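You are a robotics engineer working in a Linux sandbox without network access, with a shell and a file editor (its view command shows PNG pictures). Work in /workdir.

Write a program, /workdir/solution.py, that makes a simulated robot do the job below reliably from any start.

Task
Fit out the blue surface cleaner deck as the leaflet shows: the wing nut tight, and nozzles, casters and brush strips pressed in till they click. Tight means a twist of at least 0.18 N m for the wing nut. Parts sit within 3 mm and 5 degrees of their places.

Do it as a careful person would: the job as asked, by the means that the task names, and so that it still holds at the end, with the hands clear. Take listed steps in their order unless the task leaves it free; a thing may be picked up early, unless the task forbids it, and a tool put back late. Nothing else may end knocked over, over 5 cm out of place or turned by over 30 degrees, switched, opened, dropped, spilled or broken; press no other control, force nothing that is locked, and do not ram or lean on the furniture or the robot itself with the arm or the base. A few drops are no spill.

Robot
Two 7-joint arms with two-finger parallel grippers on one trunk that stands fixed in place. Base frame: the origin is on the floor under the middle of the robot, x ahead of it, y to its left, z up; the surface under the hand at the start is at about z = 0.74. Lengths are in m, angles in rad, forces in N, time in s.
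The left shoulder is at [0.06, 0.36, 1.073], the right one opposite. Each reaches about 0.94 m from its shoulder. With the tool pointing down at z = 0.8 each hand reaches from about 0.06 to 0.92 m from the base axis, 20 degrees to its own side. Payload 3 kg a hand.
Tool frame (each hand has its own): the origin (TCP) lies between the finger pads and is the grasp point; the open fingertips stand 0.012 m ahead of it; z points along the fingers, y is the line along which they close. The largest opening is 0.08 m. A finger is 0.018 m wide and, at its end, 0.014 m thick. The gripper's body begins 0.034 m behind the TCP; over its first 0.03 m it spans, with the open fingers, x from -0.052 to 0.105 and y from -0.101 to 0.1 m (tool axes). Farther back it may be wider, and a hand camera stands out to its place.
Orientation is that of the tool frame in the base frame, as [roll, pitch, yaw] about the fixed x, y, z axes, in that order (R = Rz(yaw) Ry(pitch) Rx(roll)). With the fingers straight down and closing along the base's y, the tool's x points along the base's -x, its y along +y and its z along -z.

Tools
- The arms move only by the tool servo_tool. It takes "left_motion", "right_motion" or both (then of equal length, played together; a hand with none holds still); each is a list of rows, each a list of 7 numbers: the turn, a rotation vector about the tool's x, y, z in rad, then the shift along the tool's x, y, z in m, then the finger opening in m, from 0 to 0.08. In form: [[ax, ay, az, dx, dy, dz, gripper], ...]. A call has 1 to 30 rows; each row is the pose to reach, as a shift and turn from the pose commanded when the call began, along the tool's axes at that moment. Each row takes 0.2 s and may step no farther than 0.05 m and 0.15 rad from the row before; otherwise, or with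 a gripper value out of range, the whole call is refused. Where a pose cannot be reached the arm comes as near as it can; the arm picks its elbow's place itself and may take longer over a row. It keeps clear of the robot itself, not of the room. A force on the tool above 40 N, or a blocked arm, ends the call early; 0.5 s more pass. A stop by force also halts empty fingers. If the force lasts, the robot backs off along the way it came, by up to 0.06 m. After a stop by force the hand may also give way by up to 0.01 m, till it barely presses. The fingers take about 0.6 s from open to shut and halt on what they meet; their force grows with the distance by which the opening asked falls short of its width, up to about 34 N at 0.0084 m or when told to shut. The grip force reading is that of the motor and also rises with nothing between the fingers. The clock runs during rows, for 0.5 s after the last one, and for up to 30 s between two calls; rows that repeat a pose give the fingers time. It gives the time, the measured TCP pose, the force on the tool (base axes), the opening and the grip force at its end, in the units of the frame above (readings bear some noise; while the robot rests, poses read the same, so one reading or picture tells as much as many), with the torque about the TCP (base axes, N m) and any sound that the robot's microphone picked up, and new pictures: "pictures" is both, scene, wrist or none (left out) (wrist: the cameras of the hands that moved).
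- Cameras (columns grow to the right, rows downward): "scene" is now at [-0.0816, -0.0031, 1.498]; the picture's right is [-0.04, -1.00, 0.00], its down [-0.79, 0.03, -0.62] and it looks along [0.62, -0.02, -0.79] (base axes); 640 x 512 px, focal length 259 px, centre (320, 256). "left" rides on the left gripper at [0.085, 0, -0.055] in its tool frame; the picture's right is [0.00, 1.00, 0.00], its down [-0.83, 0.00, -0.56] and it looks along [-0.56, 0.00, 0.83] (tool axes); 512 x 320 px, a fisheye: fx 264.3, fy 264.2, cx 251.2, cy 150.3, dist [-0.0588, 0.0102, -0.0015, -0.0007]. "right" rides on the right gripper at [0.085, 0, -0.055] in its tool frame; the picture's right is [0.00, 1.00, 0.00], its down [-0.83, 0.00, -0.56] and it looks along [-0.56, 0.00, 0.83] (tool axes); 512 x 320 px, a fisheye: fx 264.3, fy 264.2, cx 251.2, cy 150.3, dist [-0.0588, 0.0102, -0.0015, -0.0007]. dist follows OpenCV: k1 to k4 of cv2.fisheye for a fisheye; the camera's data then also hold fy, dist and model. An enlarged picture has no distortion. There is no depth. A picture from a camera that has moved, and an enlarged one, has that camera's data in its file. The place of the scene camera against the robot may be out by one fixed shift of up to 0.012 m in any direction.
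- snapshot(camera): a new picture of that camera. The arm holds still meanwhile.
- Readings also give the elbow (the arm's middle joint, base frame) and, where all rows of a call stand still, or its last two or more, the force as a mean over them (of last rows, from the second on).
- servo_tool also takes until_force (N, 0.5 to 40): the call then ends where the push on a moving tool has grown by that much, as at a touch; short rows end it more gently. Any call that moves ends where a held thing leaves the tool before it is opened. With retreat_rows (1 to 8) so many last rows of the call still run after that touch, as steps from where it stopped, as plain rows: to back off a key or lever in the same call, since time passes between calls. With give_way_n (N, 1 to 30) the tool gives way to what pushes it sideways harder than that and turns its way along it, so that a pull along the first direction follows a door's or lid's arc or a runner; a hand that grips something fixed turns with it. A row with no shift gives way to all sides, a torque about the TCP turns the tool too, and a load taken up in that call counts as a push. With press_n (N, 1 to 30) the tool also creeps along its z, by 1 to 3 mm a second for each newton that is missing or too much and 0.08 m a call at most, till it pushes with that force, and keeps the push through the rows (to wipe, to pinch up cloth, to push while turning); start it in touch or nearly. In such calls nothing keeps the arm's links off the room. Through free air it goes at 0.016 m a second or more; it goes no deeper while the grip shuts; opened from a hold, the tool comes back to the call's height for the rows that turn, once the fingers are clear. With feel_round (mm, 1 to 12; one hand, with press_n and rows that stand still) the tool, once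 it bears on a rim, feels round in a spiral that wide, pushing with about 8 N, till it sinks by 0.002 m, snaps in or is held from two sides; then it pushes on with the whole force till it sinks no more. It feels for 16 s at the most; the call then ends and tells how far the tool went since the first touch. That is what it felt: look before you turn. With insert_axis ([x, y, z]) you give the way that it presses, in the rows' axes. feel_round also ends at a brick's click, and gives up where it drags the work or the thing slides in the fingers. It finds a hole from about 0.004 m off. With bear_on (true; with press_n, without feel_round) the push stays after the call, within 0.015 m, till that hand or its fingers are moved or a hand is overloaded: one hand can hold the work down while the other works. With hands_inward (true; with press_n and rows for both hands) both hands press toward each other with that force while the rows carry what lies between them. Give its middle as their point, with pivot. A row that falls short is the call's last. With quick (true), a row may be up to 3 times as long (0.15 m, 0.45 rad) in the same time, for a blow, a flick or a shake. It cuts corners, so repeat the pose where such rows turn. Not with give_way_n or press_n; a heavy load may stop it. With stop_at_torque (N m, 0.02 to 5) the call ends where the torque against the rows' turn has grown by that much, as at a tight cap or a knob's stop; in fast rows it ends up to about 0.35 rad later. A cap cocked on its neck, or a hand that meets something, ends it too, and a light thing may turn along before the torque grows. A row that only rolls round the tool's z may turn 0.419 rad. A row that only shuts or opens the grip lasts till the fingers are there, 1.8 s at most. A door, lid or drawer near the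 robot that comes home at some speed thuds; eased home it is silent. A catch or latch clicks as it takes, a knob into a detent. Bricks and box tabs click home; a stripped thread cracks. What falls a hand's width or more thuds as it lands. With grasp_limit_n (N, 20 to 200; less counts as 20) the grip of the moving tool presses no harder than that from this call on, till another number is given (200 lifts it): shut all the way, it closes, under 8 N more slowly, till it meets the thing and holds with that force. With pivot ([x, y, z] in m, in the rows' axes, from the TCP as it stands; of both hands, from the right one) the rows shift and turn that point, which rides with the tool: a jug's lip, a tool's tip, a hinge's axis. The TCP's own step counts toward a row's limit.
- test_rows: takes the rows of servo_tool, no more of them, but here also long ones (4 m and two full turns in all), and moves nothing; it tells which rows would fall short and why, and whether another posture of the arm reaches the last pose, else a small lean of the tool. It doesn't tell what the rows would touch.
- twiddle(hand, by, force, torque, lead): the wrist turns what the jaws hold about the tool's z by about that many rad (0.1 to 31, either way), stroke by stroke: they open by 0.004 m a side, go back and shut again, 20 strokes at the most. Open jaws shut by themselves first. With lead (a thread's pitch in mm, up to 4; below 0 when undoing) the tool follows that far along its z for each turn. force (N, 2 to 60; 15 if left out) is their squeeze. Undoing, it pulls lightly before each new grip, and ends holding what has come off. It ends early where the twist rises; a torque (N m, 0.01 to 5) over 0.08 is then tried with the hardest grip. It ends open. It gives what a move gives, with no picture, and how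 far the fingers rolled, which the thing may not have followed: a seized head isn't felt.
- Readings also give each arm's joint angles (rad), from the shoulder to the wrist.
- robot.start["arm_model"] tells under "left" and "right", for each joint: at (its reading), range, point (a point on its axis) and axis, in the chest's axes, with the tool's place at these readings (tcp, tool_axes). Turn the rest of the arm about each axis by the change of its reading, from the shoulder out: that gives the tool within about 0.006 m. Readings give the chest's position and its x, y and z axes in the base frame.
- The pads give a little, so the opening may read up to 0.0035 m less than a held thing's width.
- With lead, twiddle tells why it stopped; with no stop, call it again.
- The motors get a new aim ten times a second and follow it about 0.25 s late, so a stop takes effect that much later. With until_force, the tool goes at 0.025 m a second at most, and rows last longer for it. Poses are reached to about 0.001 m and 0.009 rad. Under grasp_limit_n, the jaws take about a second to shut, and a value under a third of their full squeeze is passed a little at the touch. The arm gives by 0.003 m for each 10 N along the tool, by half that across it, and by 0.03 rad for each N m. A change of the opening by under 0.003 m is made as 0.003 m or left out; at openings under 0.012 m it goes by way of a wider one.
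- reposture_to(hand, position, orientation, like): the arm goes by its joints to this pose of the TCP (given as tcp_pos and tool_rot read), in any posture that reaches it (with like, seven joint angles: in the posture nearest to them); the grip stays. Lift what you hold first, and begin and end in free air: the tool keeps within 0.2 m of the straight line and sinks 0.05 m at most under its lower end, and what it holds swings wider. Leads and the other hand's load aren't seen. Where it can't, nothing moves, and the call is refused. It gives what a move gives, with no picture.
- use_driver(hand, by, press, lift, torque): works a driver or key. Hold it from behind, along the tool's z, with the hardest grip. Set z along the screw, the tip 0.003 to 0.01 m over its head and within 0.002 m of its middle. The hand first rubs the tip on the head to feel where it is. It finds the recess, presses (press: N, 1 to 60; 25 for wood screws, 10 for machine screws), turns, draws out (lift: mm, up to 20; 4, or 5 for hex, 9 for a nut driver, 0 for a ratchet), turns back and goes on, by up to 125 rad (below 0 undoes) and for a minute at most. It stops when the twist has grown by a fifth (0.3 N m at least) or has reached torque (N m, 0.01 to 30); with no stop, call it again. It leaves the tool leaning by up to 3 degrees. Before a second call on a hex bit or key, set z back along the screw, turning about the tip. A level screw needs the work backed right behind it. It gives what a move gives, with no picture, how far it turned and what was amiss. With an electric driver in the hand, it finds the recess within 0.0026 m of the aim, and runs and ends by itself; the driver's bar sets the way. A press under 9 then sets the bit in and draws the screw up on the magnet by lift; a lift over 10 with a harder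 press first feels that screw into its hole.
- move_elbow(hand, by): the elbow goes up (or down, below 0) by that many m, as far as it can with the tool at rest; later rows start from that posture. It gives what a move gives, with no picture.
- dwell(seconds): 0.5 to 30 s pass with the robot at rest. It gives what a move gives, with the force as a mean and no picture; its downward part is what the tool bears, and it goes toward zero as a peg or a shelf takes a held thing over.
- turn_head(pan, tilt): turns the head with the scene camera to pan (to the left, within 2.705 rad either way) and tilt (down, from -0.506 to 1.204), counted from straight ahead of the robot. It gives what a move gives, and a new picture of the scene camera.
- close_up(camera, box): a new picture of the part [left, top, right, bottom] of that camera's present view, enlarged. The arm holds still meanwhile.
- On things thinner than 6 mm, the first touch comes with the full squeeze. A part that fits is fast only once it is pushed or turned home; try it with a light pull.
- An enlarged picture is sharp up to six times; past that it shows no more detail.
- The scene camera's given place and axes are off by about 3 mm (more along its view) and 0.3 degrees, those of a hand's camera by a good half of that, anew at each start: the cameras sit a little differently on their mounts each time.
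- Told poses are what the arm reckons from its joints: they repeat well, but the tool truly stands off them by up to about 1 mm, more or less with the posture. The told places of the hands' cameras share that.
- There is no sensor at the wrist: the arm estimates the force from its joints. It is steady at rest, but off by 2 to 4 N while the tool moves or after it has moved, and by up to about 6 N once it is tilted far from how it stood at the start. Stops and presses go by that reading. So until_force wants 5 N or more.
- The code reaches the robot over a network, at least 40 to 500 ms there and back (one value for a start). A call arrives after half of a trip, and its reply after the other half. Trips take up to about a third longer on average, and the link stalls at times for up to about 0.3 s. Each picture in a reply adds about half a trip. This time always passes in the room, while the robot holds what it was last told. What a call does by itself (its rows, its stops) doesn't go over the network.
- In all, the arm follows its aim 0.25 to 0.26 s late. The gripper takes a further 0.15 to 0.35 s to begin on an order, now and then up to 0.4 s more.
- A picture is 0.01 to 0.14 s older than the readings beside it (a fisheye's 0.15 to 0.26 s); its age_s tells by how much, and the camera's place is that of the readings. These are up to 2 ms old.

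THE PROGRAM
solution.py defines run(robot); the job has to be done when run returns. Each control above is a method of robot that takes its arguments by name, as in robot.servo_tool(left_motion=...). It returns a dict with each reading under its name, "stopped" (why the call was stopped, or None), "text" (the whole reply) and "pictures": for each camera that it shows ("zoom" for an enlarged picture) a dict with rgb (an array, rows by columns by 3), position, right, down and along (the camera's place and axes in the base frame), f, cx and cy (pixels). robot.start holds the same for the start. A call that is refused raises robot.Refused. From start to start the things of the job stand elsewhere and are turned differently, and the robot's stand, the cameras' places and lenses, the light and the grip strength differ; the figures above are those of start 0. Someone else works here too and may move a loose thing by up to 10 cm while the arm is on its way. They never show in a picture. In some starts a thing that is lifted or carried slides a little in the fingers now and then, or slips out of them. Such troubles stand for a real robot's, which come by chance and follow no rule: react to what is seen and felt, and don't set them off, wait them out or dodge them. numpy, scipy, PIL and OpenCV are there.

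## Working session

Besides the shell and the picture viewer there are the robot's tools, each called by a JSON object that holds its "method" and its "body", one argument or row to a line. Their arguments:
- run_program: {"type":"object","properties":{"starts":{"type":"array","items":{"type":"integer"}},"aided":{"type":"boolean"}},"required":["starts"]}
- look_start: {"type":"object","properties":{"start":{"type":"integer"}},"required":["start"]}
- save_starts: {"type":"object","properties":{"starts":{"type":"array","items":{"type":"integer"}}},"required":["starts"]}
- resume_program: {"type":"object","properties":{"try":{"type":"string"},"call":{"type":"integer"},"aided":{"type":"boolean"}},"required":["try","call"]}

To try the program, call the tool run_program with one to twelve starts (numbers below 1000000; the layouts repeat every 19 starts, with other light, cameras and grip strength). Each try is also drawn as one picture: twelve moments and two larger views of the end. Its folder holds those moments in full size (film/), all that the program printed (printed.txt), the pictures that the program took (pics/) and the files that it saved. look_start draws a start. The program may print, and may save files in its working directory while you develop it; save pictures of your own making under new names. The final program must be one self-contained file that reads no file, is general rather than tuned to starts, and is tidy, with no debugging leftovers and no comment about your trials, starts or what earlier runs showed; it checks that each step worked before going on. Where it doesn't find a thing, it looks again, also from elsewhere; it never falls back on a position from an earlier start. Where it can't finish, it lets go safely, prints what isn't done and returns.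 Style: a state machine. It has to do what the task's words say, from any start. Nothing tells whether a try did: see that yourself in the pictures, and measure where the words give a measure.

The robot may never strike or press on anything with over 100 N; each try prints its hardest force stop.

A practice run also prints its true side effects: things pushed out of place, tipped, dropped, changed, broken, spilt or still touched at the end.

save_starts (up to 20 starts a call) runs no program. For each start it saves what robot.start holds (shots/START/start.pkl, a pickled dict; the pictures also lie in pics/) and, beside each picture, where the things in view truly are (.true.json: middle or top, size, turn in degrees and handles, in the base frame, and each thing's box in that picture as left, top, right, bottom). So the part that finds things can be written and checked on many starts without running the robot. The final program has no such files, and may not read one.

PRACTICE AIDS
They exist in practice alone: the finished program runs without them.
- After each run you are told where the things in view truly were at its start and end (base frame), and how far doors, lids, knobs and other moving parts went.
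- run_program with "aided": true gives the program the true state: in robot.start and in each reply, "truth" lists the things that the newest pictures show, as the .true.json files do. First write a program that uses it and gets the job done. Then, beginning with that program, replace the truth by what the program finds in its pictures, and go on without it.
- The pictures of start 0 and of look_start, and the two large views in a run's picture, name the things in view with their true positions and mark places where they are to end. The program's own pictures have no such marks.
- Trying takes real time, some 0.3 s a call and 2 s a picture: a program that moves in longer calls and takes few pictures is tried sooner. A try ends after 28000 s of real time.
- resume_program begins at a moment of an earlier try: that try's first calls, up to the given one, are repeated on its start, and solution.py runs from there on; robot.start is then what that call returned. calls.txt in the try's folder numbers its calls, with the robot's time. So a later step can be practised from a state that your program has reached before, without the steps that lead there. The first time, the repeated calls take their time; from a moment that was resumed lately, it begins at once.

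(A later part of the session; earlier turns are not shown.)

```bash
cd /workdir/dev; cat p9_job.py
```

```text
# ---------------------------------------------------------------- the job

PITCH, NUT_TRAVEL = 1 * MM, 6.8 * MM
MOST_SETBACKS = 12


class Step:
    """One part to fit: its seat and its mate in the frame of the thing that takes it.

    It fits again after a turn by period; entry is the height over the seat at which it meets its mate.
    """

    def __init__(self, kind, host, seat, period, entry, mate, mate_pose):
        self.kind, self.host, self.seat, self.period = kind, host, seat, period
        self.entry, self.mate, self.mate_pose = entry * MM, mate, mate_pose
        self.clicks, self.thing = kind in ("nozzle", "caster", "strip"), None


def leaflet_steps(deck):
    """The steps in the leaflet's order; of like parts, those that sit far from the robot come first."""
    far_first = lambda turns, point: sorted(turns, key=lambda pose: -carry(deck @ pose, point)[0])
    steps = [Step(kind, "deck", shift(z=height * MM), period, 89 - height, "spindle", np.eye(4))
             for kind, height, period in (("bearing", 52, 15), ("bar", 61, 180), ("nut", 77, 15))]
    for end in (shift(0.092), shift(-0.092)):
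        steps.append(Step("nozzle", "bar", raised(end, 0.018), 15, 13, "bar end", end))
    for lug in far_first(LUGS, X):
        socket = shift(*carry(lug, X * SOCKET_RADIUS * MM))
        steps.append(Step("caster", "deck", raised(socket, SOCKET_TOP * MM), 360, 18, "socket", socket))
    for quarter in far_first(symmetric_turns(90), X):
        steps.append(Step("strip", "deck", raised(quarter, 0.069), 360, 11, "groove", np.eye(4)))
    return steps


class Job:
    """The state machine.  Each state is a method that does its work, checks it and returns the next state."""

    def __init__(self, robot):
        self.rig = Rig(robot)
        self.bench = Bench(self.rig)
        self.pilot = Pilot(self.rig, self.bench)
        self.steps, self.step, self.setbacks = [], None, 0
        self.thing, self.visit, self.handover, self.aside = None, None, None, False
        self.viewpoints, self.hints_left, self.lay = [], 0, None

    def run(self, state=None):
        state = state or self.prepare
        while state:
            try:
                state = state()
            except (Setback, self.rig.robot.Refused) as trouble:
                print(f"{state.__name__}: {trouble}")
                self.setbacks += 1
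                state = self.recover if self.setbacks <= MOST_SETBACKS else self.give_up

    # ------------------------------------------------------------ helpers

    @property
    def hand(self):
        """The hand that holds something."""
        return next(iter(self.rig.loads), None)

    def host(self, step):
        return self.bench.deck if step.host == "deck" else next(s.thing for s in self.steps if s.kind == step.host)

    def planner(self, thing, *but):
        step, held = self.step, thing not in self.bench.things
        seats = [self.host(step).pose @ step.seat @ spin for spin in symmetric_turns(step.period)]
        return Planner(self.pilot, self.bench.room(thing, *but), thing.kind, seats, step.entry + 0.018, held)

    def plan_search(self, *points):
        """Lists what to look at, and from where: these points first, then all the bench, then under the deck."""
        deck = self.bench.deck.pose[:3, 3]
        self.viewpoints, self.hints_left = [(point, point + 0.33 * Z) for point in points], 4
        for ahead, aside in ((-0.13, -0.3), (0.17, -0.3), (-0.12, 0.12), (0.05, 0.36), (0.12, 0.05), (0.03, -0.42)):
            point = deck + [ahead, aside, 0]
            self.viewpoints.append((point, point + 0.42 * Z))
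        for angle in np.array([180, -90, 90, -20, 20]) * DEG:
            out, up = (0.34, 0.14) if abs(angle) > 1 else (0.25, 0.27)
            self.viewpoints.append((deck + 0.12 * heading(angle), deck + out * heading(angle) + up * Z))

    def look_for(self, thing):
        """Drops what is known of a thing, and looks anew where it was last."""
        self.bench.forget(thing)
        self.plan_search(thing.centre * [1, 1, 0] + TABLE * Z)
        self.look_on()

    def take(self, hand, thing, grip):
        """Shuts the fingers, and checks by their width that they hold the thing."""
        self.rig.stay(hand, opening=0)
        if not -5 * MM < self.rig.width(hand) - grip.width < 3 * MM:
            return False
        self.bench.forget(thing)
        self.rig.loads[hand] = Load(thing, grip.moved_to(inverse(thing.pose) @ self.rig.tool(hand)), self.rig.width(hand))
        return True

    def let_go(self, hand, opening, back=0.045):
        """Opens the fingers and draws the hand back along them."""
        rig = self.rig
        if hand in rig.loads:
            pose, thing = rig.load_pose(hand), rig.loads.pop(hand).thing
            if not rig.loads:
                thing.pose = pose
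                self.bench.things.append(thing)
        rig.stay(hand, opening=opening)
        rig.glide(hand, backed(rig.tool(hand), 0.015), backed(rig.tool(hand), back), step=0.02)

    def strip_view(self, hand, *but):
        """A view of a strip in the hand, from the fingers to its end on the camera's side."""
        end = carry(self.rig.load_pose(hand), strip_end(self.rig.loads[hand].grip))
        return self.bench.view(hand, 0.6 * end + 0.4 * self.rig.tool(hand)[:3, 3], 0.06, *but)

    def measure_load(self, hand, eyes=None):
        """Finds how the part sits between the pads; tells how far it has slid."""
        load, tool, before = self.rig.loads[hand], self.rig.tool(hand), self.rig.load_pose(hand)
        shape = load.thing.shape
        views = [self.bench.view(eye, carry(before, shape.centre), min(shape.radius, 0.09) + 0.012)
                 if load.thing.kind != "strip" or eye != hand else self.strip_view(hand) for eye in eyes or [hand]]
        fit = load.thing.close_looks.in_grip(views, tool, inverse(load.grip.pose))
        if fit.score < 0.25:
            self.aside = True
            raise Setback(f"the {load.thing.kind} does not show as it should in the {hand} hand")
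        load.grip = load.grip.moved_to(inverse(fit.pose) @ tool)
        distance, angle = gap_between(before @ shift(*shape.centre), fit.pose @ shift(*shape.centre))
        return distance > 4 * MM or angle > 8 * DEG

    def sight_seat(self, hand, seat):
        """The seat as it shows from the hand that hovers over it."""
        step, host = self.step, self.host(self.step)
        mate, shape = host.pose @ step.mate_pose, SHAPES[step.mate]
        if step.kind == "strip":
            fit = Fit(shape, mate, [self.strip_view(hand, host)], [0.002, 0.002, 0.02, 3 * MM, 3 * MM, 0.3 * MM], (3, 2, 1, 0.7))
            change = fit.pose @ inverse(mate) @ seat
            return shift(*change[:2, 3], seat[2, 3]) @ turn(Z, yaw_of(change)) if fit.score > 0.2 else seat
        point = carry(seat, SHAPES[step.kind].centre * [1, 1, 0])
        view = self.bench.view(hand, point + 0.012 * Z, 0.04, host)
        fit = Fit(shape, mate, [view], [0.002, 0.002, 0.005, 3 * MM, 3 * MM, 0.3 * MM], (4, 2, 1, 0.7))
        if fit.score < 0.35 or sum(match.shown for match in fit.matches) < 60:
            return seat
        change = shift(*(carry(fit.pose @ inverse(mate), point) - point) * [1, 1, 0])
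        if step.kind == "bearing":
            host.pose = change @ host.pose
        return change @ seat

    def height_over(self, hand, seat):
        centre = SHAPES[self.step.kind].centre
        return (carry(self.rig.load_pose(hand), centre) - carry(seat, centre))[2]

    def press(self, hand, force, **options):
        down = self.rig.tool(hand)[:3, :3].T @ -Z
        self.rig.stay(hand, 6, press_n=force, insert_axis=down.tolist(), **options)

    def lead_in(self, hand, seat):
        """Puts a strip into the groove with one end first, draws that end up to its rib, and brings the rest down."""
        grip = self.rig.loads[hand].grip
        centre, end, side = seat[:3, 3], carry(seat, strip_end(grip) * [1, 1, 0]), np.sign(strip_end(grip)[1])
        poses = [turn_about(centre, side * along / STRIP_RADIUS * Z) @ turn_about(end, side * lean * DEG * unit(centre - end))
                 @ seat @ grip.pose for along, lean in ((-3, 5.5), (0.6, 5.5), (0.8, 0))]
        self.rig.glide(hand, raised(poses[0], 0.015), step=0.01, rest=2)
        self.rig.glide(hand, *(raised(pose, 3 * MM) for pose in poses), step=0.002, until_force=15)

    def insert(self, hand, seat):
        """Lowers the part onto its mate and presses it home; tells whether it got there."""
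        rig, step, grip, clicks = self.rig, self.step, self.rig.loads[hand].grip, self.rig.clicks
        low = {"nut": NUT_TRAVEL + 2 * MM, "caster": 5 * MM, "nozzle": 6 * MM, "strip": 4.5 * MM}.get(step.kind, 2 * MM)
        if step.kind == "strip":
            self.lead_in(hand, seat)
        else:
            rig.glide(hand, raised(seat, step.entry + 4 * MM) @ grip.pose, step=0.01, rest=2)
        for _ in range(3):
            height = self.height_over(hand, seat)
            rig.glide(hand, raised(rig.tool(hand), -height - 2 * MM), step=0.003, until_force=7)
            if self.height_over(hand, seat) > low:
                self.press(hand, 9)
            if self.height_over(hand, seat) < low or step.kind == "strip":
                break
            self.press(hand, 10, feel_round=4)
        if self.height_over(hand, seat) > low:
            return False
        for force in (14, 19, 24, 30) if step.clicks else (8,):
            self.press(hand, force)
            if rig.clicks > clicks:
                return self.height_over(hand, seat) < 4 * MM
        return not step.clicks

    def sits(self, hand, thing):
        """Whether a close look shows a fitted part in its place."""
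        view = self.bench.view(hand, thing.centre, min(thing.shape.radius, 0.1) + 0.015, thing)
        if thing.kind == "strip":
            return LOOKS["strip"].paint_share(thing.pose, view)[0] > 0.5
        fit = Fit(thing.shape, thing.pose, [view], [0.02, 0.02, 0.1, MM, MM, 3 * MM], (4, 2, 1))
        distance, angle = gap_between(fit.pose, thing.pose)
        if fit.score > 0.3 and distance < 3.5 * MM and thing.kind in ("bar", "nut"):
            thing.pose = thing.pose @ turn(Z, yaw_of(inverse(thing.pose) @ fit.pose))
        return fit.score > 0.3 and distance < 3.5 * MM

    def stroke(self, hand, angle, pace, torque):
        """Takes the nut and turns it on; tells whether the twist grew by that torque."""
        tool, count = self.rig.tool(hand), int(angle / pace) + 1
        poses = [tool @ turn(Z, a) @ shift(z=PITCH * a / (2 * np.pi)) for a in np.linspace(0, angle, count + 1)]
        stopped = self.rig.play(hand, poses + poses[-1:], 0, stop_at_torque=torque)["stopped"]
        if not 10 * MM < self.rig.width(hand) < 22 * MM or (stopped and "torque" not in stopped):
            self.let_go(hand, 0.052)
            raise Setback("the fingers do not hold the wing nut by its hub")
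        return bool(stopped)

    # ------------------------------------------------------------ states

    def prepare(self):
        for hand in HANDS:
            self.rig.calibrate(hand)
        return self.find_deck

    def find_deck(self):
        for hand in HANDS:
            self.pilot.park(hand)
        for pan, tilt in ((0, 0.87), (0.4, 0.8), (-0.4, 0.8), (0, 0.6)):
            if not self.bench.deck:
                self.bench.find_deck(pan, tilt)
        if not self.bench.deck:
            return self.give_up
        above = self.bench.deck.pose[:3, 3] - 0.02 * self.setbacks * X
        hand = self.pilot.aim(self.bench.deck.pose[:3, 3], above + 0.42 * Z)
        if not hand:
            return self.give_up
        self.bench.measure_deck(hand)
        self.steps = leaflet_steps(self.bench.deck.pose)
        self.bench.notice(hand)
        self.plan_search()
        return self.survey

    def survey(self):
        """Looks over the bench until all parts are found."""
        if not (self.bench.lacks(*PARTS, "block") and self.viewpoints):
            return self.next_step
        self.look_on()
        return self.survey

    def look_on(self):
        bench = self.bench
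        bench.hints = [hint for hint in bench.hints if all(norm(hint - thing.cloud()).min() > 0.02 for thing in bench.loose())]
        if bench.hints and len(self.viewpoints) <= 5 and self.hints_left:
            self.hints_left -= 1
            point = bench.hints.pop(0)
            eye = point + 0.3 * Z + 0.1 * unit((point - bench.deck.centre) * [1, 1, 0])
        else:
            point, eye = self.viewpoints.pop(0)
        hand = self.pilot.aim(point, eye)
        if hand:
            bench.notice(hand)
            if eye[2] < TABLE + 0.28 and not bench.every("bearing"):
                bench.peer(hand, point, "bearing")

    def next_step(self):
        self.step = next((step for step in self.steps if not step.thing), None)
        self.setbacks, self.pilot.failed = 0, []
        if not self.step:
            return self.final_check
        self.plan_search()
        return self.choose

    def search(self):
        """Looks on until a part of the kind that is needed shows."""
        if not self.viewpoints:
            return self.give_up
        self.look_on()
        return self.choose

    def choose(self):
        """Picks the part, the hand and the grip that get it to its seat most easily."""
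        things, limit = self.bench.loose(self.step.kind), 12
        if not things:
            return self.search
        self.visit, self.aside = None, False
        for thing in things:
            planner = self.planner(thing)
            pick, limit = planner.best_pick(planner.picks(thing.pose), limit)
            if pick:
                self.thing, self.visit = thing, pick
        return self.pick if self.visit else self.make_room

    def make_room(self):
        """No part of the kind can go to its seat from where it lies: one of them, or what hems it in, is moved."""
        things, self.aside = self.bench.loose(self.step.kind), True
        for find in (Planner.picks, Planner.tight_picks):
            options = [(pick, thing) for thing in things for pick in find(self.planner(thing), thing.pose)]
            if options:
                self.visit, self.thing = min(options, key=lambda option: option[0].cost)
                return self.pick
        return self.give_up

    def pick(self):
        rig, bench, thing, visit, hand = self.rig, self.bench, self.thing, self.visit, self.visit.hand
        self.pilot.travel(hand, visit.hover, visit.joints)
        if rig.opening[hand] < OPEN and bench.room().hand_room(visit.hover, OPEN) > 0:
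            rig.stay(hand, opening=OPEN)
        if not bench.confirm(hand, thing):
            self.look_for(thing)
            raise Setback(f"the {thing.kind} is not where it was")
        tool, room = thing.pose @ visit.grip.pose, bench.room(thing)
        distance, angle = gap_between(tool, visit.tool)
        tool = frame((turn(Z, yaw_of(tool @ inverse(visit.tool))) @ visit.tool)[:3, :3], [*tool[:2, 3], visit.tool[2, 3]])
        if distance > 0.012 or angle > 12 * DEG or room.hand_room(tool, visit.opening, visit.grip.width) < -1.2 * MM:
            raise Setback(f"the {thing.kind} lies otherwise than it seemed")
        self.pilot.failed.append((hand, visit.hover))
        rig.glide(hand, backed(tool, 0.05), backed(tool, 0.022), opening=visit.opening, rest=3)
        if rig.glide(hand, tool, until_force=10) > 2.5 * MM or not self.take(hand, thing, visit.grip):
            self.let_go(hand, visit.opening, HOVER)
            raise Setback(f"the fingers did not get hold of the {thing.kind}")
        self.pilot.failed.pop()
        self.lay, tool = thing.pose, rig.tool(hand)
        up = 0.024 if self.pilot.clearance(hand, room, raised(tool, 0.024)) > 0 else 0.002
        rig.glide(hand, raised(tool, up), raised(backed(tool, HOVER - up), up), step=0.015)
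        return self.lay_down if self.aside else self.route

    def route(self):
        """Decides what the hand that holds the part does with it."""
        load = self.rig.loads[self.hand]
        onward = self.planner(load.thing).onward(self.hand, load.grip)
        if isinstance(onward, Handover):
            self.handover = onward
            return self.hand_over
        self.visit = onward
        return self.seat if onward else self.lay_down

    def hand_over(self):
        rig, giver, taker = self.rig, self.handover.giver, self.handover.taker
        load = rig.loads[giver.hand]
        self.pilot.travel(giver.hand, giver.tool, giver.joints)
        if rig.opening[taker.hand] < OPEN:
            rig.stay(taker.hand, opening=OPEN)
        self.pilot.travel(taker.hand, taker.hover, taker.joints)
        if self.measure_load(giver.hand, HANDS) or Planner.between_hands(load.grip, taker.grip) < -3 * MM:
            self.pilot.park(taker.hand)
            raise Setback(f"the {load.thing.kind} has slid in the fingers")
        shape, before = load.thing.close_looks.shape, rig.load_pose(giver.hand)
        view = self.bench.view(taker.hand, carry(before, shape.centre), shape.radius + 0.012)
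        load.thing.pose = Fit(shape, before, [view], [0.02] * 3 + [1.5 * MM] * 3, (3, 1.5, 0.7)).pose
        tool = load.thing.pose @ taker.grip.pose
        rig.glide(taker.hand, backed(tool, 0.03), opening=taker.opening, rest=3)
        if rig.glide(taker.hand, tool, until_force=10) > 2.5 * MM or not self.take(taker.hand, load.thing, taker.grip):
            self.let_go(taker.hand, taker.opening, 0.08)
            self.pilot.park(taker.hand)
            raise Setback(f"the {taker.hand} hand did not get hold of the {load.thing.kind}")
        self.let_go(giver.hand, giver.opening, 0.08)
        self.pilot.park(giver.hand)
        self.measure_load(taker.hand)
        return self.route

    def lay_down(self):
        """Puts the load on a free spot of the bench, if it can one from which it can be fitted."""
        rig, hand = self.rig, self.hand
        load = rig.loads[hand]
        planner, spots = self.planner(load.thing), self.bench.free_spots(hand, self.lay[:3, 3])
        visits = list(itertools.islice(planner.layings(hand, load.grip, self.lay, spots), 12))
        if not visits:
            raise Setback(f"there is no room to lay the {load.thing.kind} down")
        good = (visit for visit in visits if load.thing.kind != self.step.kind
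                or planner.best_pick(planner.picks(visit.part), 8)[0])
        visit = next(good, visits[0])
        self.pilot.travel(hand, visit.hover, visit.joints)
        rig.glide(hand, raised(visit.tool, 0.015))
        rig.glide(hand, raised(visit.tool, -0.001), step=0.003, until_force=6)
        self.let_go(hand, visit.opening, HOVER)
        self.look_for(load.thing)
        self.setbacks += 1
        return self.choose

    def seat(self):
        rig, visit, hand = self.rig, self.visit, self.hand
        thing = rig.loads[hand].thing
        self.pilot.travel(hand, visit.hover, visit.joints)
        if self.measure_load(hand):
            raise Setback(f"the {thing.kind} has slid in the fingers")
        seat = self.sight_seat(hand, visit.part)
        if not self.insert(hand, seat):
            rig.glide(hand, raised(rig.tool(hand), self.step.entry + 0.015 - self.height_over(hand, seat)), until_force=15)
            raise Setback(f"the {thing.kind} did not go home")
        if thing.kind == "nut":
            seat = raised(seat, self.height_over(hand, seat))
        self.let_go(hand, visit.opening)
        thing.pose, thing.fitted = seat, True
        if not self.sits(hand, thing):
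            self.look_for(thing)
            raise Setback(f"the {thing.kind} does not show in its place")
        if thing.kind == "nut":
            return self.tighten
        self.step.thing = thing
        print(f"{thing.kind} fitted")
        return self.next_step

    def tighten(self):
        """Turns the wing nut down in half turns until the twist rises, and tries that twist once more."""
        rig, nut = self.rig, next(thing for thing in self.bench.every("nut") if thing.fitted)
        planner, options = self.planner(nut), []
        for hand, half in itertools.product(HANDS, symmetric_turns(180)):
            grip = half @ shift(z=0.0162) @ DOWN
            found = planner.posture(hand, [backed(nut.pose @ grip, HOVER), nut.pose @ grip])
            if found:
                moves = np.abs(found[1] - rig.joints(hand)).max()
                options.append((found[0] + 0.2 * moves + 3 * (rig.arms[hand].roll_room(found[1]) < 1.6), hand, grip, found[1]))
        if not options:
            return self.give_up
        _, hand, grip, joints = min(options, key=lambda option: option[0])
        self.pilot.travel(hand, backed(nut.pose @ grip, HOVER), joints)
        rig.stay(hand, opening=0.052)
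        view = self.bench.view(hand, nut.centre, 0.035, nut)
        fits = [Fit(nut.shape, nut.pose @ turn(Z, k * np.pi / 6), [view], [0.005, 0.005, 0.2, 2 * MM, 2 * MM, 0.5 * MM],
                    (4, 2, 1, 0.6)) for k in range(-3, 3)]
        nut.pose = max(fits, key=lambda fit: fit.score).pose
        nut.pose = shift(*nut.pose[:3, 3]) @ turn(Z, yaw_of(nut.pose))
        rig.glide(hand, backed(nut.pose @ grip, 0.025))
        if rig.glide(hand, nut.pose @ grip, until_force=10) > 2.5 * MM:
            self.let_go(hand, 0.052)
            raise Setback("the fingers do not get round the wing nut")
        middle = nut.pose[:3, 3]
        for _ in range(24):
            astray = (middle - rig.tool(hand)[:3, 3]) * [1, 1, 0]
            if norm(astray) > MM:
                rig.glide(hand, shift(*astray) @ rig.tool(hand))
            tight = self.stroke(hand, np.clip(rig.arms[hand].roll_room(rig.joints(hand)) - 0.8, 0.3, 4.4), 0.41, 0.5)
            if tight:
                rig.stay(hand, opening=0.022)
                tight = self.stroke(hand, 0.6, 0.08, 0.4)
            nut.pose = rig.tool(hand) @ inverse(grip)
            if tight:
                break
            rig.play(hand, [rig.tool(hand) @ turn(Z, -k * np.pi / 8) for k in range(9)], 0.052)
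        self.let_go(hand, 0.052)
        nut.pose = shift(*nut.pose[:2, 3], TABLE + self.step.seat[2, 3]) @ turn(Z, yaw_of(nut.pose))
        if not (tight and self.sits(hand, nut)):
            raise Setback("the wing nut is not down and tight")
        self.sits(hand, self.steps[1].thing)
        self.step.thing = nut
        print("nut fitted and tight")
        return self.next_step

    def recover(self):
        """Takes stock after a setback."""
        rig = self.rig
        for hand, load in list(rig.loads.items()):
            if rig.width(hand) < min(load.width / 2, 4 * MM):
                below = rig.load_pose(hand)[:3, 3] * [1, 1, 0] + TABLE * Z
                del rig.loads[hand]
                self.plan_search(below)
        if not self.step:
            return self.survey if self.steps else self.find_deck
        if self.step.kind == "nut" and any(nut.fitted for nut in self.bench.every("nut")):
            return self.tighten
        if not self.hand:
            return self.choose
        return self.lay_down if self.aside or self.setbacks % 4 == 0 else self.route

    def final_check(self):
        """Looks at the whole deck once more."""
        deck = self.bench.deck.pose[:3, 3]
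        hand = self.pilot.aim(deck, deck + 0.42 * Z)
        view = self.bench.view(hand, self.bench.deck.centre, 0.21)
        for step in self.steps[2:]:
            share, count = LOOKS[step.kind].paint_share(step.thing.pose, view)
            if count > 10 and share < 0.3:
                print(f"a {step.kind} no longer shows in its place")
        return self.finish

    def give_up(self):
        return self.finish

    def finish(self):
        missing = [step.kind for step in self.steps if not step.thing] if self.steps else list(PARTS)
        print("not done: " + ", ".join(missing) if missing else "all parts are fitted")
        self.setbacks = MOST_SETBACKS
        try:
            for hand in HANDS:
                self.pilot.park(hand)
        except (Setback, self.rig.robot.Refused) as trouble:
            print(trouble)


def run(robot):
    Job(robot).run()
```

```bash
cd /workdir/dev; cat p8_bench.py
```

```text
# ---------------------------------------------------------------- what is known of the bench

PARTS = {"bearing": 1, "bar": 1, "nut": 1, "nozzle": 2, "caster": 4, "strip": 4}
LOOK_ALIKES = (("block",), ("strip",), ("caster", "bearing"), ("bar", "nut"), ("nozzle",))


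def symmetric_turns(period):
    return [turn(Z, k * period * DEG) for k in range(360 // period)]


class Bench:
    """The things on the bench, as far as the pictures have shown them."""

    def __init__(self, rig):
        self.rig, self.things, self.deck = rig, [], None
        self.hints, self.footprint = [], []

    def every(self, *kinds):
        return [thing for thing in self.things if thing.kind in kinds]

    def loose(self, *kinds):
        return [thing for thing in self.every(*kinds or PARTS) if not thing.fitted]

    def lacks(self, *kinds):
        return any(len(self.every(kind)) < PARTS.get(kind, 1) for kind in kinds)

    def add(self, kind, pose):
        thing = Thing(kind, pose)
        self.things.append(thing)
        self.footprint += [thing.centre[:2]] if kind in PARTS else list(carry(pose, thing.shape.corners)[:, :2])
        return thing

    def forget(self, thing):
        if thing in self.things:
            self.things.remove(thing)

    def room(self, *but):
        return Room(TABLE, [thing.cloud() for thing in self.things if thing not in but])

    def view(self, hand, point, radius, *but):
        """An enlarged picture; it knows what stands in the way."""
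        view = self.rig.look(hand, point, radius)
        view.screens = self.rig.screens() + [(thing.shape, thing.pose) for thing in self.things if thing not in but
                                             and (thing.fitted or thing.kind in ("deck", "block", "leaflet"))]
        return view

    def head_view(self, picture, point, radius):
        whole = View(picture, camera_pose(picture))
        zoom = self.rig.enlarge("scene", whole.project(point), radius * whole.scale(point) * np.array([1, 0.8]))
        return View(zoom, whole.pose, self.rig.screens())

    def find_deck(self, pan, tilt):
        """Finds the deck roughly with the head's camera, and the leaflets that stand in a row behind it."""
        picture = self.rig.call("turn_head", pan=pan, tilt=tilt)["pictures"]["scene"]
        whole, looks = View(picture, camera_pose(picture)), LOOKS["deck"]
        for pixel, area in whole.blobs(looks.colour, TABLE + looks.mark[2]):
            point = whole.on_level(pixel, TABLE + looks.mark[2])
            if not self.deck and looks.areas[0] / 2 < area < looks.areas[1] and norm(point[:2]) < 1.1:
                view = self.head_view(picture, point, 0.4)
                fit = looks.search(view, view.project(point), [TABLE], 0.06)
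                if fit.merit > looks.least:
                    self.deck = self.add("deck", fit.pose)
        for aside in (0, 0.66) if self.deck else ():
            point = self.deck.pose[:3, 3] + [0.29, aside, LOOKS["leaflet"].mark[2]]
            view = self.head_view(picture, point, 0.48)
            fit = LOOKS["leaflet"].search(view, view.project(point), [TABLE], 0.14)
            if fit.merit > LOOKS["leaflet"].least:
                self.add("leaflet", fit.pose)

    def refit(self, thing, views, slack):
        """Fits a known thing anew, and tells whether it showed well enough for that."""
        looks = LOOKS[thing.kind]
        fit = looks.settle(thing.pose, views, slack)
        if fit.merit > looks.least:
            thing.pose = fit.pose
        return fit.merit > looks.least

    def confirm(self, hand, thing):
        """Fits a loose part anew from close by; tells whether it is still there."""
        looks, view = LOOKS[thing.kind], self.view(hand, thing.centre, min(thing.shape.radius, 0.1) + 0.02)
        fit, pixel = looks.settle(thing.pose, [view], 6 * MM), view.project(carry(thing.pose, looks.mark))
        if fit.merit < 0.75 and thing.shape.radius < 0.06:
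            other = looks.search(view, pixel, self.floors(view, pixel), 0.01)
            fit = other if other.merit > fit.merit + 0.08 else fit
        if fit.score < 0.4 or looks.paint_share(fit.pose, view)[0] < 0.2:
            return False
        thing.pose = fit.pose
        return True

    def measure_deck(self, hand):
        """Fits the deck from above.  Its x is to be the long side of the key, and points to the right if it can."""
        deck, looks = self.deck, LOOKS["deck"]
        view = self.view(hand, deck.centre, 0.21)
        fit = looks.search(view, view.project(carry(deck.pose, looks.mark)), [TABLE], 0.03)
        if fit.merit < looks.least:
            raise Setback("the deck does not show from above")
        poses = sorted((fit.pose @ quarter for quarter in symmetric_turns(90)), key=lambda pose: pose[1, 0])
        view = self.view(hand, carry(fit.pose, (0, 0, 0.07)), 0.04, deck)
        fits = [Fit(SHAPES["spindle"], pose, [view], [0.002] * 3 + [3 * MM, 3 * MM, 0.3 * MM], (4, 2, 1, 0.5))
                for pose in poses[:2]]
        deck.pose = poses[int(fits[1].score > fits[0].score + 0.05)]

    def floors(self, view, pixel):
        """The heights of what a thing at that pixel may rest on."""
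        floors = [TABLE]
        for thing in self.every("block", "deck"):
            height, half = (22, (70, 110)) if thing.kind == "block" else (DECK_FLOOR, (120, 120))
            local = carry(inverse(thing.pose), view.on_level(pixel, TABLE + (height + 12) * MM))
            if np.all(np.abs(local[:2]) < np.array(half) * MM):
                floors.append(TABLE + height * MM)
        return floors

    def has_room(self, kind, pose):
        """Whether a thing at that pose leaves the deck and the other things their room."""
        cloud = SHAPES[kind].cloud
        for thing in self.things:
            if thing.kind != "clutter":
                local = carry(inverse(thing.pose) @ pose, cloud[::len(cloud) // 300 + 1])
                depth = 1.5 * MM * (-1 if thing.kind == kind else 1)
                inside = np.any([solid.holds(local, depth) for solid in thing.shape.solids], axis=0)
                if inside.mean() > (0.2 if thing.kind in ("block", kind) else 0.04):
                    return False
        return True

    def plausible(self, kind, fit):
        looks = LOOKS[kind]
        if fit.merit < looks.least or fit.seen < (0.7 if looks.shape.radius > 0.06 else 0.4):
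            return False
        return self.has_room(kind, fit.pose) and (kind != "strip" or looks.spill(fit.pose, fit.matches[0].view) < 0.2)

    def identify(self, hand, wide, pixel, kinds):
        """Tells what a patch of colour belongs to, from enlarged pictures of it."""
        point, floors, found = wide.on_level(pixel, TABLE + 0.015), self.floors(wide, pixel), []
        close = self.view(hand, point, 0.055) if kinds[-1] in ("bearing", "nut", "nozzle") else None
        for kind in kinds:
            looks, shape = LOOKS[kind], SHAPES[kind]
            if shape.radius < 0.06:
                fit = looks.search(close, close.project(point), floors, 0.016)
            else:
                fit = looks.search(wide, pixel, floors, 0.012 if close else 0.06)
                if fit.merit > 0.7 * looks.least:
                    view = self.view(hand, carry(fit.pose, shape.centre), shape.radius + 0.025)
                    view.known = wide.known
                    fit = looks.search(view, view.project(carry(fit.pose, looks.mark)), floors, 0.012 if close else 0.035)
            if self.plausible(kind, fit):
                found.append((fit.merit - looks.least, kind, fit.pose))
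            elif fit.merit > 0.7 * looks.least and all(norm(point - hint) > 0.06 for hint in self.hints):
                self.hints.append(point)
        if found:
            self.add(*max(found, key=lambda option: option[0])[1:])

    def peer(self, hand, point, kind):
        """Looks for a part by its outline alone, for in deep shade its colour does not show."""
        view = self.view(hand, point, 0.1)
        fit = LOOKS[kind].search(view, view.project(point), [TABLE], 0.08)
        if self.plausible(kind, fit):
            self.add(kind, fit.pose)

    def explained(self, view, colour):
        """The pixels of the hands, and of the known things that bear a colour."""
        known = [(thing.shape, thing.pose) for thing in self.things if thing.kind == "leaflet" or colour == "white"
                 or thing.kind in LOOKS and LOOKS[thing.kind].colour == colour]
        return np.any([view.outline(shape, pose, 7 * MM) for shape, pose in known + self.rig.screens()], axis=0)

    def unexplained(self, view, colour, areas):
        """The middle pixels of the patches of a colour that belong to nothing known."""
        skip = self.explained(view, colour)
        for thing in self.every("deck", "block") if colour == "black" else ():
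            skip |= view.outline(thing.shape, thing.pose, 12 * MM)
        for pixel, area in view.blobs(colour, TABLE + 0.015, skip):
            point = view.on_level(pixel, TABLE + 0.015)
            if areas[0] < area < areas[1] and np.all(np.abs(point - self.deck.centre - 0.05 * X)[:2] < (0.3, 0.6)):
                yield pixel

    def stray(self, kind, views):
        """The fit of a part that lies anyhow, if views from several sides show one."""
        looks = close_looks(kind)
        strange = [view.masks[looks.colour] & ~self.explained(view, looks.colour) for view in views]
        strange = [cv2.morphologyEx(np.uint8(mask), cv2.MORPH_OPEN, np.ones((2, 2))) > 0 for mask in strange]
        return next((fit for fit in looks.anyhow(views, strange) if self.has_room(kind, fit.pose)), None)

    def notice(self, hand):
        """Brings the list of things up to date with all that a hand camera shows."""
        wide = self.view(hand, carry(self.rig.camera(hand), 0.3 * Z), 1)
        for leaflet in self.every("leaflet"):
            self.refit(leaflet, [wide], 0.016)
        for thing in self.loose(*PARTS, "block"):
            share, count = LOOKS[thing.kind].paint_share(thing.pose, wide)
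            if count > len(thing.shape.paint) / 4 and share < 0.1:
                looks = LOOKS[thing.kind]
                fit = looks.settle(thing.pose, [self.view(hand, thing.centre, thing.shape.radius + 0.03)], 6 * MM)
                if fit.seen > 0.7 and fit.merit < 0.7 * looks.least:
                    self.forget(thing)
        for kinds in LOOK_ALIKES:
            tried = []
            areas = min(LOOKS[kind].areas[0] for kind in kinds), max(LOOKS[kind].areas[1] for kind in kinds)
            while len(tried) < 12 and self.lacks(*kinds):
                wide.known = [(thing.shape, thing.pose) for thing in self.things]
                fresh = [pixel for pixel in self.unexplained(wide, LOOKS[kinds[0]].colour, areas)
                         if all(norm(pixel - old) > 6 for old in tried)]
                if not fresh:
                    break
                tried.append(fresh[0])
                self.identify(hand, wide, fresh[0], kinds)
        for pixel in self.unexplained(wide, "white", (600 * MM ** 2, 4000 * MM ** 2)):
            point = wide.on_level(pixel, TABLE + 0.015)
            if self.room().gap(point[None], 0.06) > 0.04:
                self.things.append(Thing("clutter", shift(*point[:2], TABLE)))

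    def free_spots(self, hand, away):
        """Places on the bench, among the things that were found on it, the roomiest and handiest first."""
        hull = ConvexHull(self.footprint)
        grid = cuboid(*(np.arange(low, high, 0.01) for low, high in zip(hull.min_bound, hull.max_bound)), (TABLE,))
        grid = grid[(grid[:, :2] @ hull.equations[:, :2].T + hull.equations[:, 2]).max(axis=1) < -0.015]
        room = np.min([cKDTree(thing.cloud()[:, :2]).query(grid[:, :2])[0] - 0.02 * (thing.kind in ("deck", "leaflet"))
                       for thing in self.things], axis=0)
        merit = (np.minimum(room, 0.08) - 0.08 * norm(grid - [0.5, 0.15 * self.rig.arms[hand].side, TABLE])
                 + np.minimum(norm(grid - away), 0.1))
        spots = []
        for spot in grid[np.argsort(-merit)][:1500]:
            if all(norm(spot - other) > 0.05 for other in spots):
                spots.append(spot)
        return spots[:16]


# ---------------------------------------------------------------- getting about

GATE = TABLE + 0.24


class Pilot:
    """Takes a hand and its load from place to place, clear of everything.

    It keeps a list of the poses at which a hand has failed, so that they are not planned again.
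    """

    def __init__(self, rig, bench):
        self.rig, self.bench, self.failed = rig, bench, []

    def meeting_point(self):
        return [np.clip(self.bench.deck.centre[0] - 0.06, 0.45, 0.56), 0, GATE]

    def room(self, hand):
        rig, other = self.rig, OTHER[hand]
        clouds = [thing.cloud() for thing in self.bench.things]
        clouds.append(carry(rig.tool(other), hand_cloud(round(rig.width(other) / MM))))
        if other in rig.loads:
            clouds.append(carry(rig.load_pose(other), rig.loads[other].thing.shape.cloud))
        return Room(TABLE, clouds)

    def clearance(self, hand, room, tool):
        clearance, load = room.hand_room(tool, self.rig.width(hand)), self.rig.loads.get(hand)
        if load:
            cloud = carry(tool @ inverse(load.grip.pose), load.thing.shape.cloud[::4])
            clearance = min(clearance, room.gap(cloud) - 2 * MM, cloud[:, 2].min() - TABLE)
        return clearance

    def follow(self, hand, room, start, joints, goal, margin=-0.02):
        """The posture at the end of the straight way to the goal, if that is clear and within reach."""
        distance, angle = gap_between(start, goal)
        count = int(max(distance / 0.02, angle / 0.15)) + 1
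        least = min(self.clearance(hand, room, start), self.clearance(hand, room, goal), 7 * MM) - 1.5 * MM
        for k in range(1, count + 1):
            tool = blend(start, goal, k / count)
            (joints,), (reached,) = self.rig.arms[hand].track(joints[None], tool, margin)
            if not reached or self.clearance(hand, room, tool) < least:
                return None
        return joints

    def gates(self, hand, room, pose, joints, margin=-0.02):
        """Ways from the pose out into free air: the poses on the way, and the posture at the last one."""
        home = unit((self.rig.arms[hand].shoulder - pose[:3, 3]) * [1, 1, 0])
        for higher, back, pull in itertools.product((0, 0.08), (0, 0.08), (0, 0.06, 0.13, 0.22)):
            corner = backed(pose, back)
            gate = shift(*pull * home) @ raised(corner, max(GATE - corner[2, 3], 0) + higher)
            posture = self.follow(hand, room, pose, joints, corner, margin)
            if posture is not None and self.clearance(hand, room, gate) > 0.018:
                posture = self.follow(hand, room, corner, posture, gate, margin)
                if posture is not None:
                    yield [corner, gate][not back:], posture

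    def swing_clear(self, hand, room, start, end):
        """Whether the arm can go from one posture to the other by its joints."""
        arm, other = self.rig.arms[hand], OTHER[hand]
        postures = np.linspace(start, end, int(np.abs(end - start).max() / 0.07) + 3)
        tools = arm.chain(postures)[2]
        apart = cKDTree(link_points(self.rig.arms[other], self.rig.joints(other))).query(link_points(arm, postures))[0]
        return (tools[:, 2, 3].min() > GATE - 0.07 and apart.min() > min(2 * LINK_RADIUS, apart[[0, -1]].min() - 0.01)
                and room.arm_clear(arm, postures[1:-1]).all()
                and all(self.clearance(hand, room, tool) > 0.012 for tool in tools))

    def vias(self, hand, start, end):
        """Easy postures high over the bench, ever farther from the middle of the direct way."""
        arm, spread = self.rig.arms[hand], np.linspace(0.15, 1, 4000)[:, None]
        postures = (start + end) / 2 + spread * np.random.default_rng(0).standard_normal((len(spread), 7))
        offset = arm.chain(postures)[2][:, :3, 3] - [0.5, 0.1 * arm.side, GATE + 0.12]
        good = np.all(np.abs(offset) < (0.2, 0.45, 0.12), axis=1) & (arm.room(postures) > 0.2) & (arm.strain(postures) < 2)
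        return postures[good][:60]

    def rest(self, hand):
        """The pose and posture in which an arm waits, out of the other's way."""
        arm = self.rig.arms[hand]
        pose = shift(0.3, 0.68 * arm.side, TABLE + 0.34) @ DOWN
        postures = arm.postures(pose)
        return pose, postures[arm.strain(postures).argmin()]

    def travel(self, hand, pose, joints):
        if OTHER[hand] not in self.rig.loads:
            self.park(OTHER[hand])
        self.failed.append((hand, pose))
        self.go(hand, pose, joints)
        self.failed.pop()

    def go(self, hand, pose, joints):
        rig, arm = self.rig, self.rig.arms[hand]
        room, here, now = self.room(hand), rig.tool(hand), rig.joints(hand)
        if gap_between(here, pose)[0] < 0.15:
            posture = self.follow(hand, room, here, now, pose)
            if posture is not None and np.abs(posture - joints).max() < 0.5:
                return rig.glide(hand, pose)
        outs = list(self.gates(hand, room, here, now)) or list(self.gates(hand, room, here, now, -0.6))
        ins = list(self.gates(hand, room, pose, joints))
        pairs = sorted(itertools.product(range(len(outs)), range(len(ins))), key=sum)
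        routes = itertools.chain(((a, b, []) for a, b in pairs[:30]),
                                 ((a, b, [via]) for a, b in pairs[:3] for via in self.vias(hand, outs[a][1], ins[b][1])))
        for a, b, vias in routes:
            (way_out, first), (way_in, last) = outs[a], ins[b]
            postures = [first, *vias, last]
            if all(self.swing_clear(hand, room, *ends) for ends in zip(postures, postures[1:])):
                if gap_between(here, way_out[-1])[0] > 5 * MM:
                    rig.glide(hand, *way_out)
                for via in vias:
                    rig.swing_to(hand, arm.chain(via)[2], via)
                rig.swing_to(hand, way_in[-1], last)
                return rig.glide(hand, *way_in[-2::-1], pose)
        raise Setback(f"the {hand} arm finds no clear way")

    def park(self, hand):
        pose, joints = self.rest(hand)
        if gap_between(self.rig.tool(hand), pose)[0] > 0.03:
            self.go(hand, pose, joints)

    def aim(self, point, eye):
        """Brings the camera of a free hand to about that eye, looking at the point; tells which hand it is."""
        rig, room, options = self.rig, self.bench.room(), []
        for pull in (0, 0.1, 0.2):
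            for hand in (hand for hand in HANDS if hand not in rig.loads):
                arm = rig.arms[hand]
                at = eye + pull * unit((arm.shoulder - eye) * [1, 1, 0])
                for roll in symmetric_turns(30):
                    tool = shift(*at) @ swing(-Z, unit(point - at)) @ roll @ DOWN @ inverse(rig.mount[hand])
                    postures = arm.postures(tool)
                    if len(postures) and room.hand_room(tool, OPEN) > 0.012:
                        costs = arm.strain(postures) + 0.05 * np.sum((postures - rig.joints(hand)) ** 2, axis=1)
                        costs += 99 * ~room.arm_clear(arm, postures) - 1.5 * arm.side * (point - self.bench.deck.centre)[1]
                        options.append((costs.min(), hand, tool, postures[costs.argmin()]))
            for cost, hand, tool, joints in sorted(options, key=lambda option: option[0])[:1]:
                if cost < 8:
                    self.travel(hand, tool, joints)
                    if rig.opening[hand] < OPEN:
                        rig.stay(hand, opening=OPEN)
                    return hand
        return None
```

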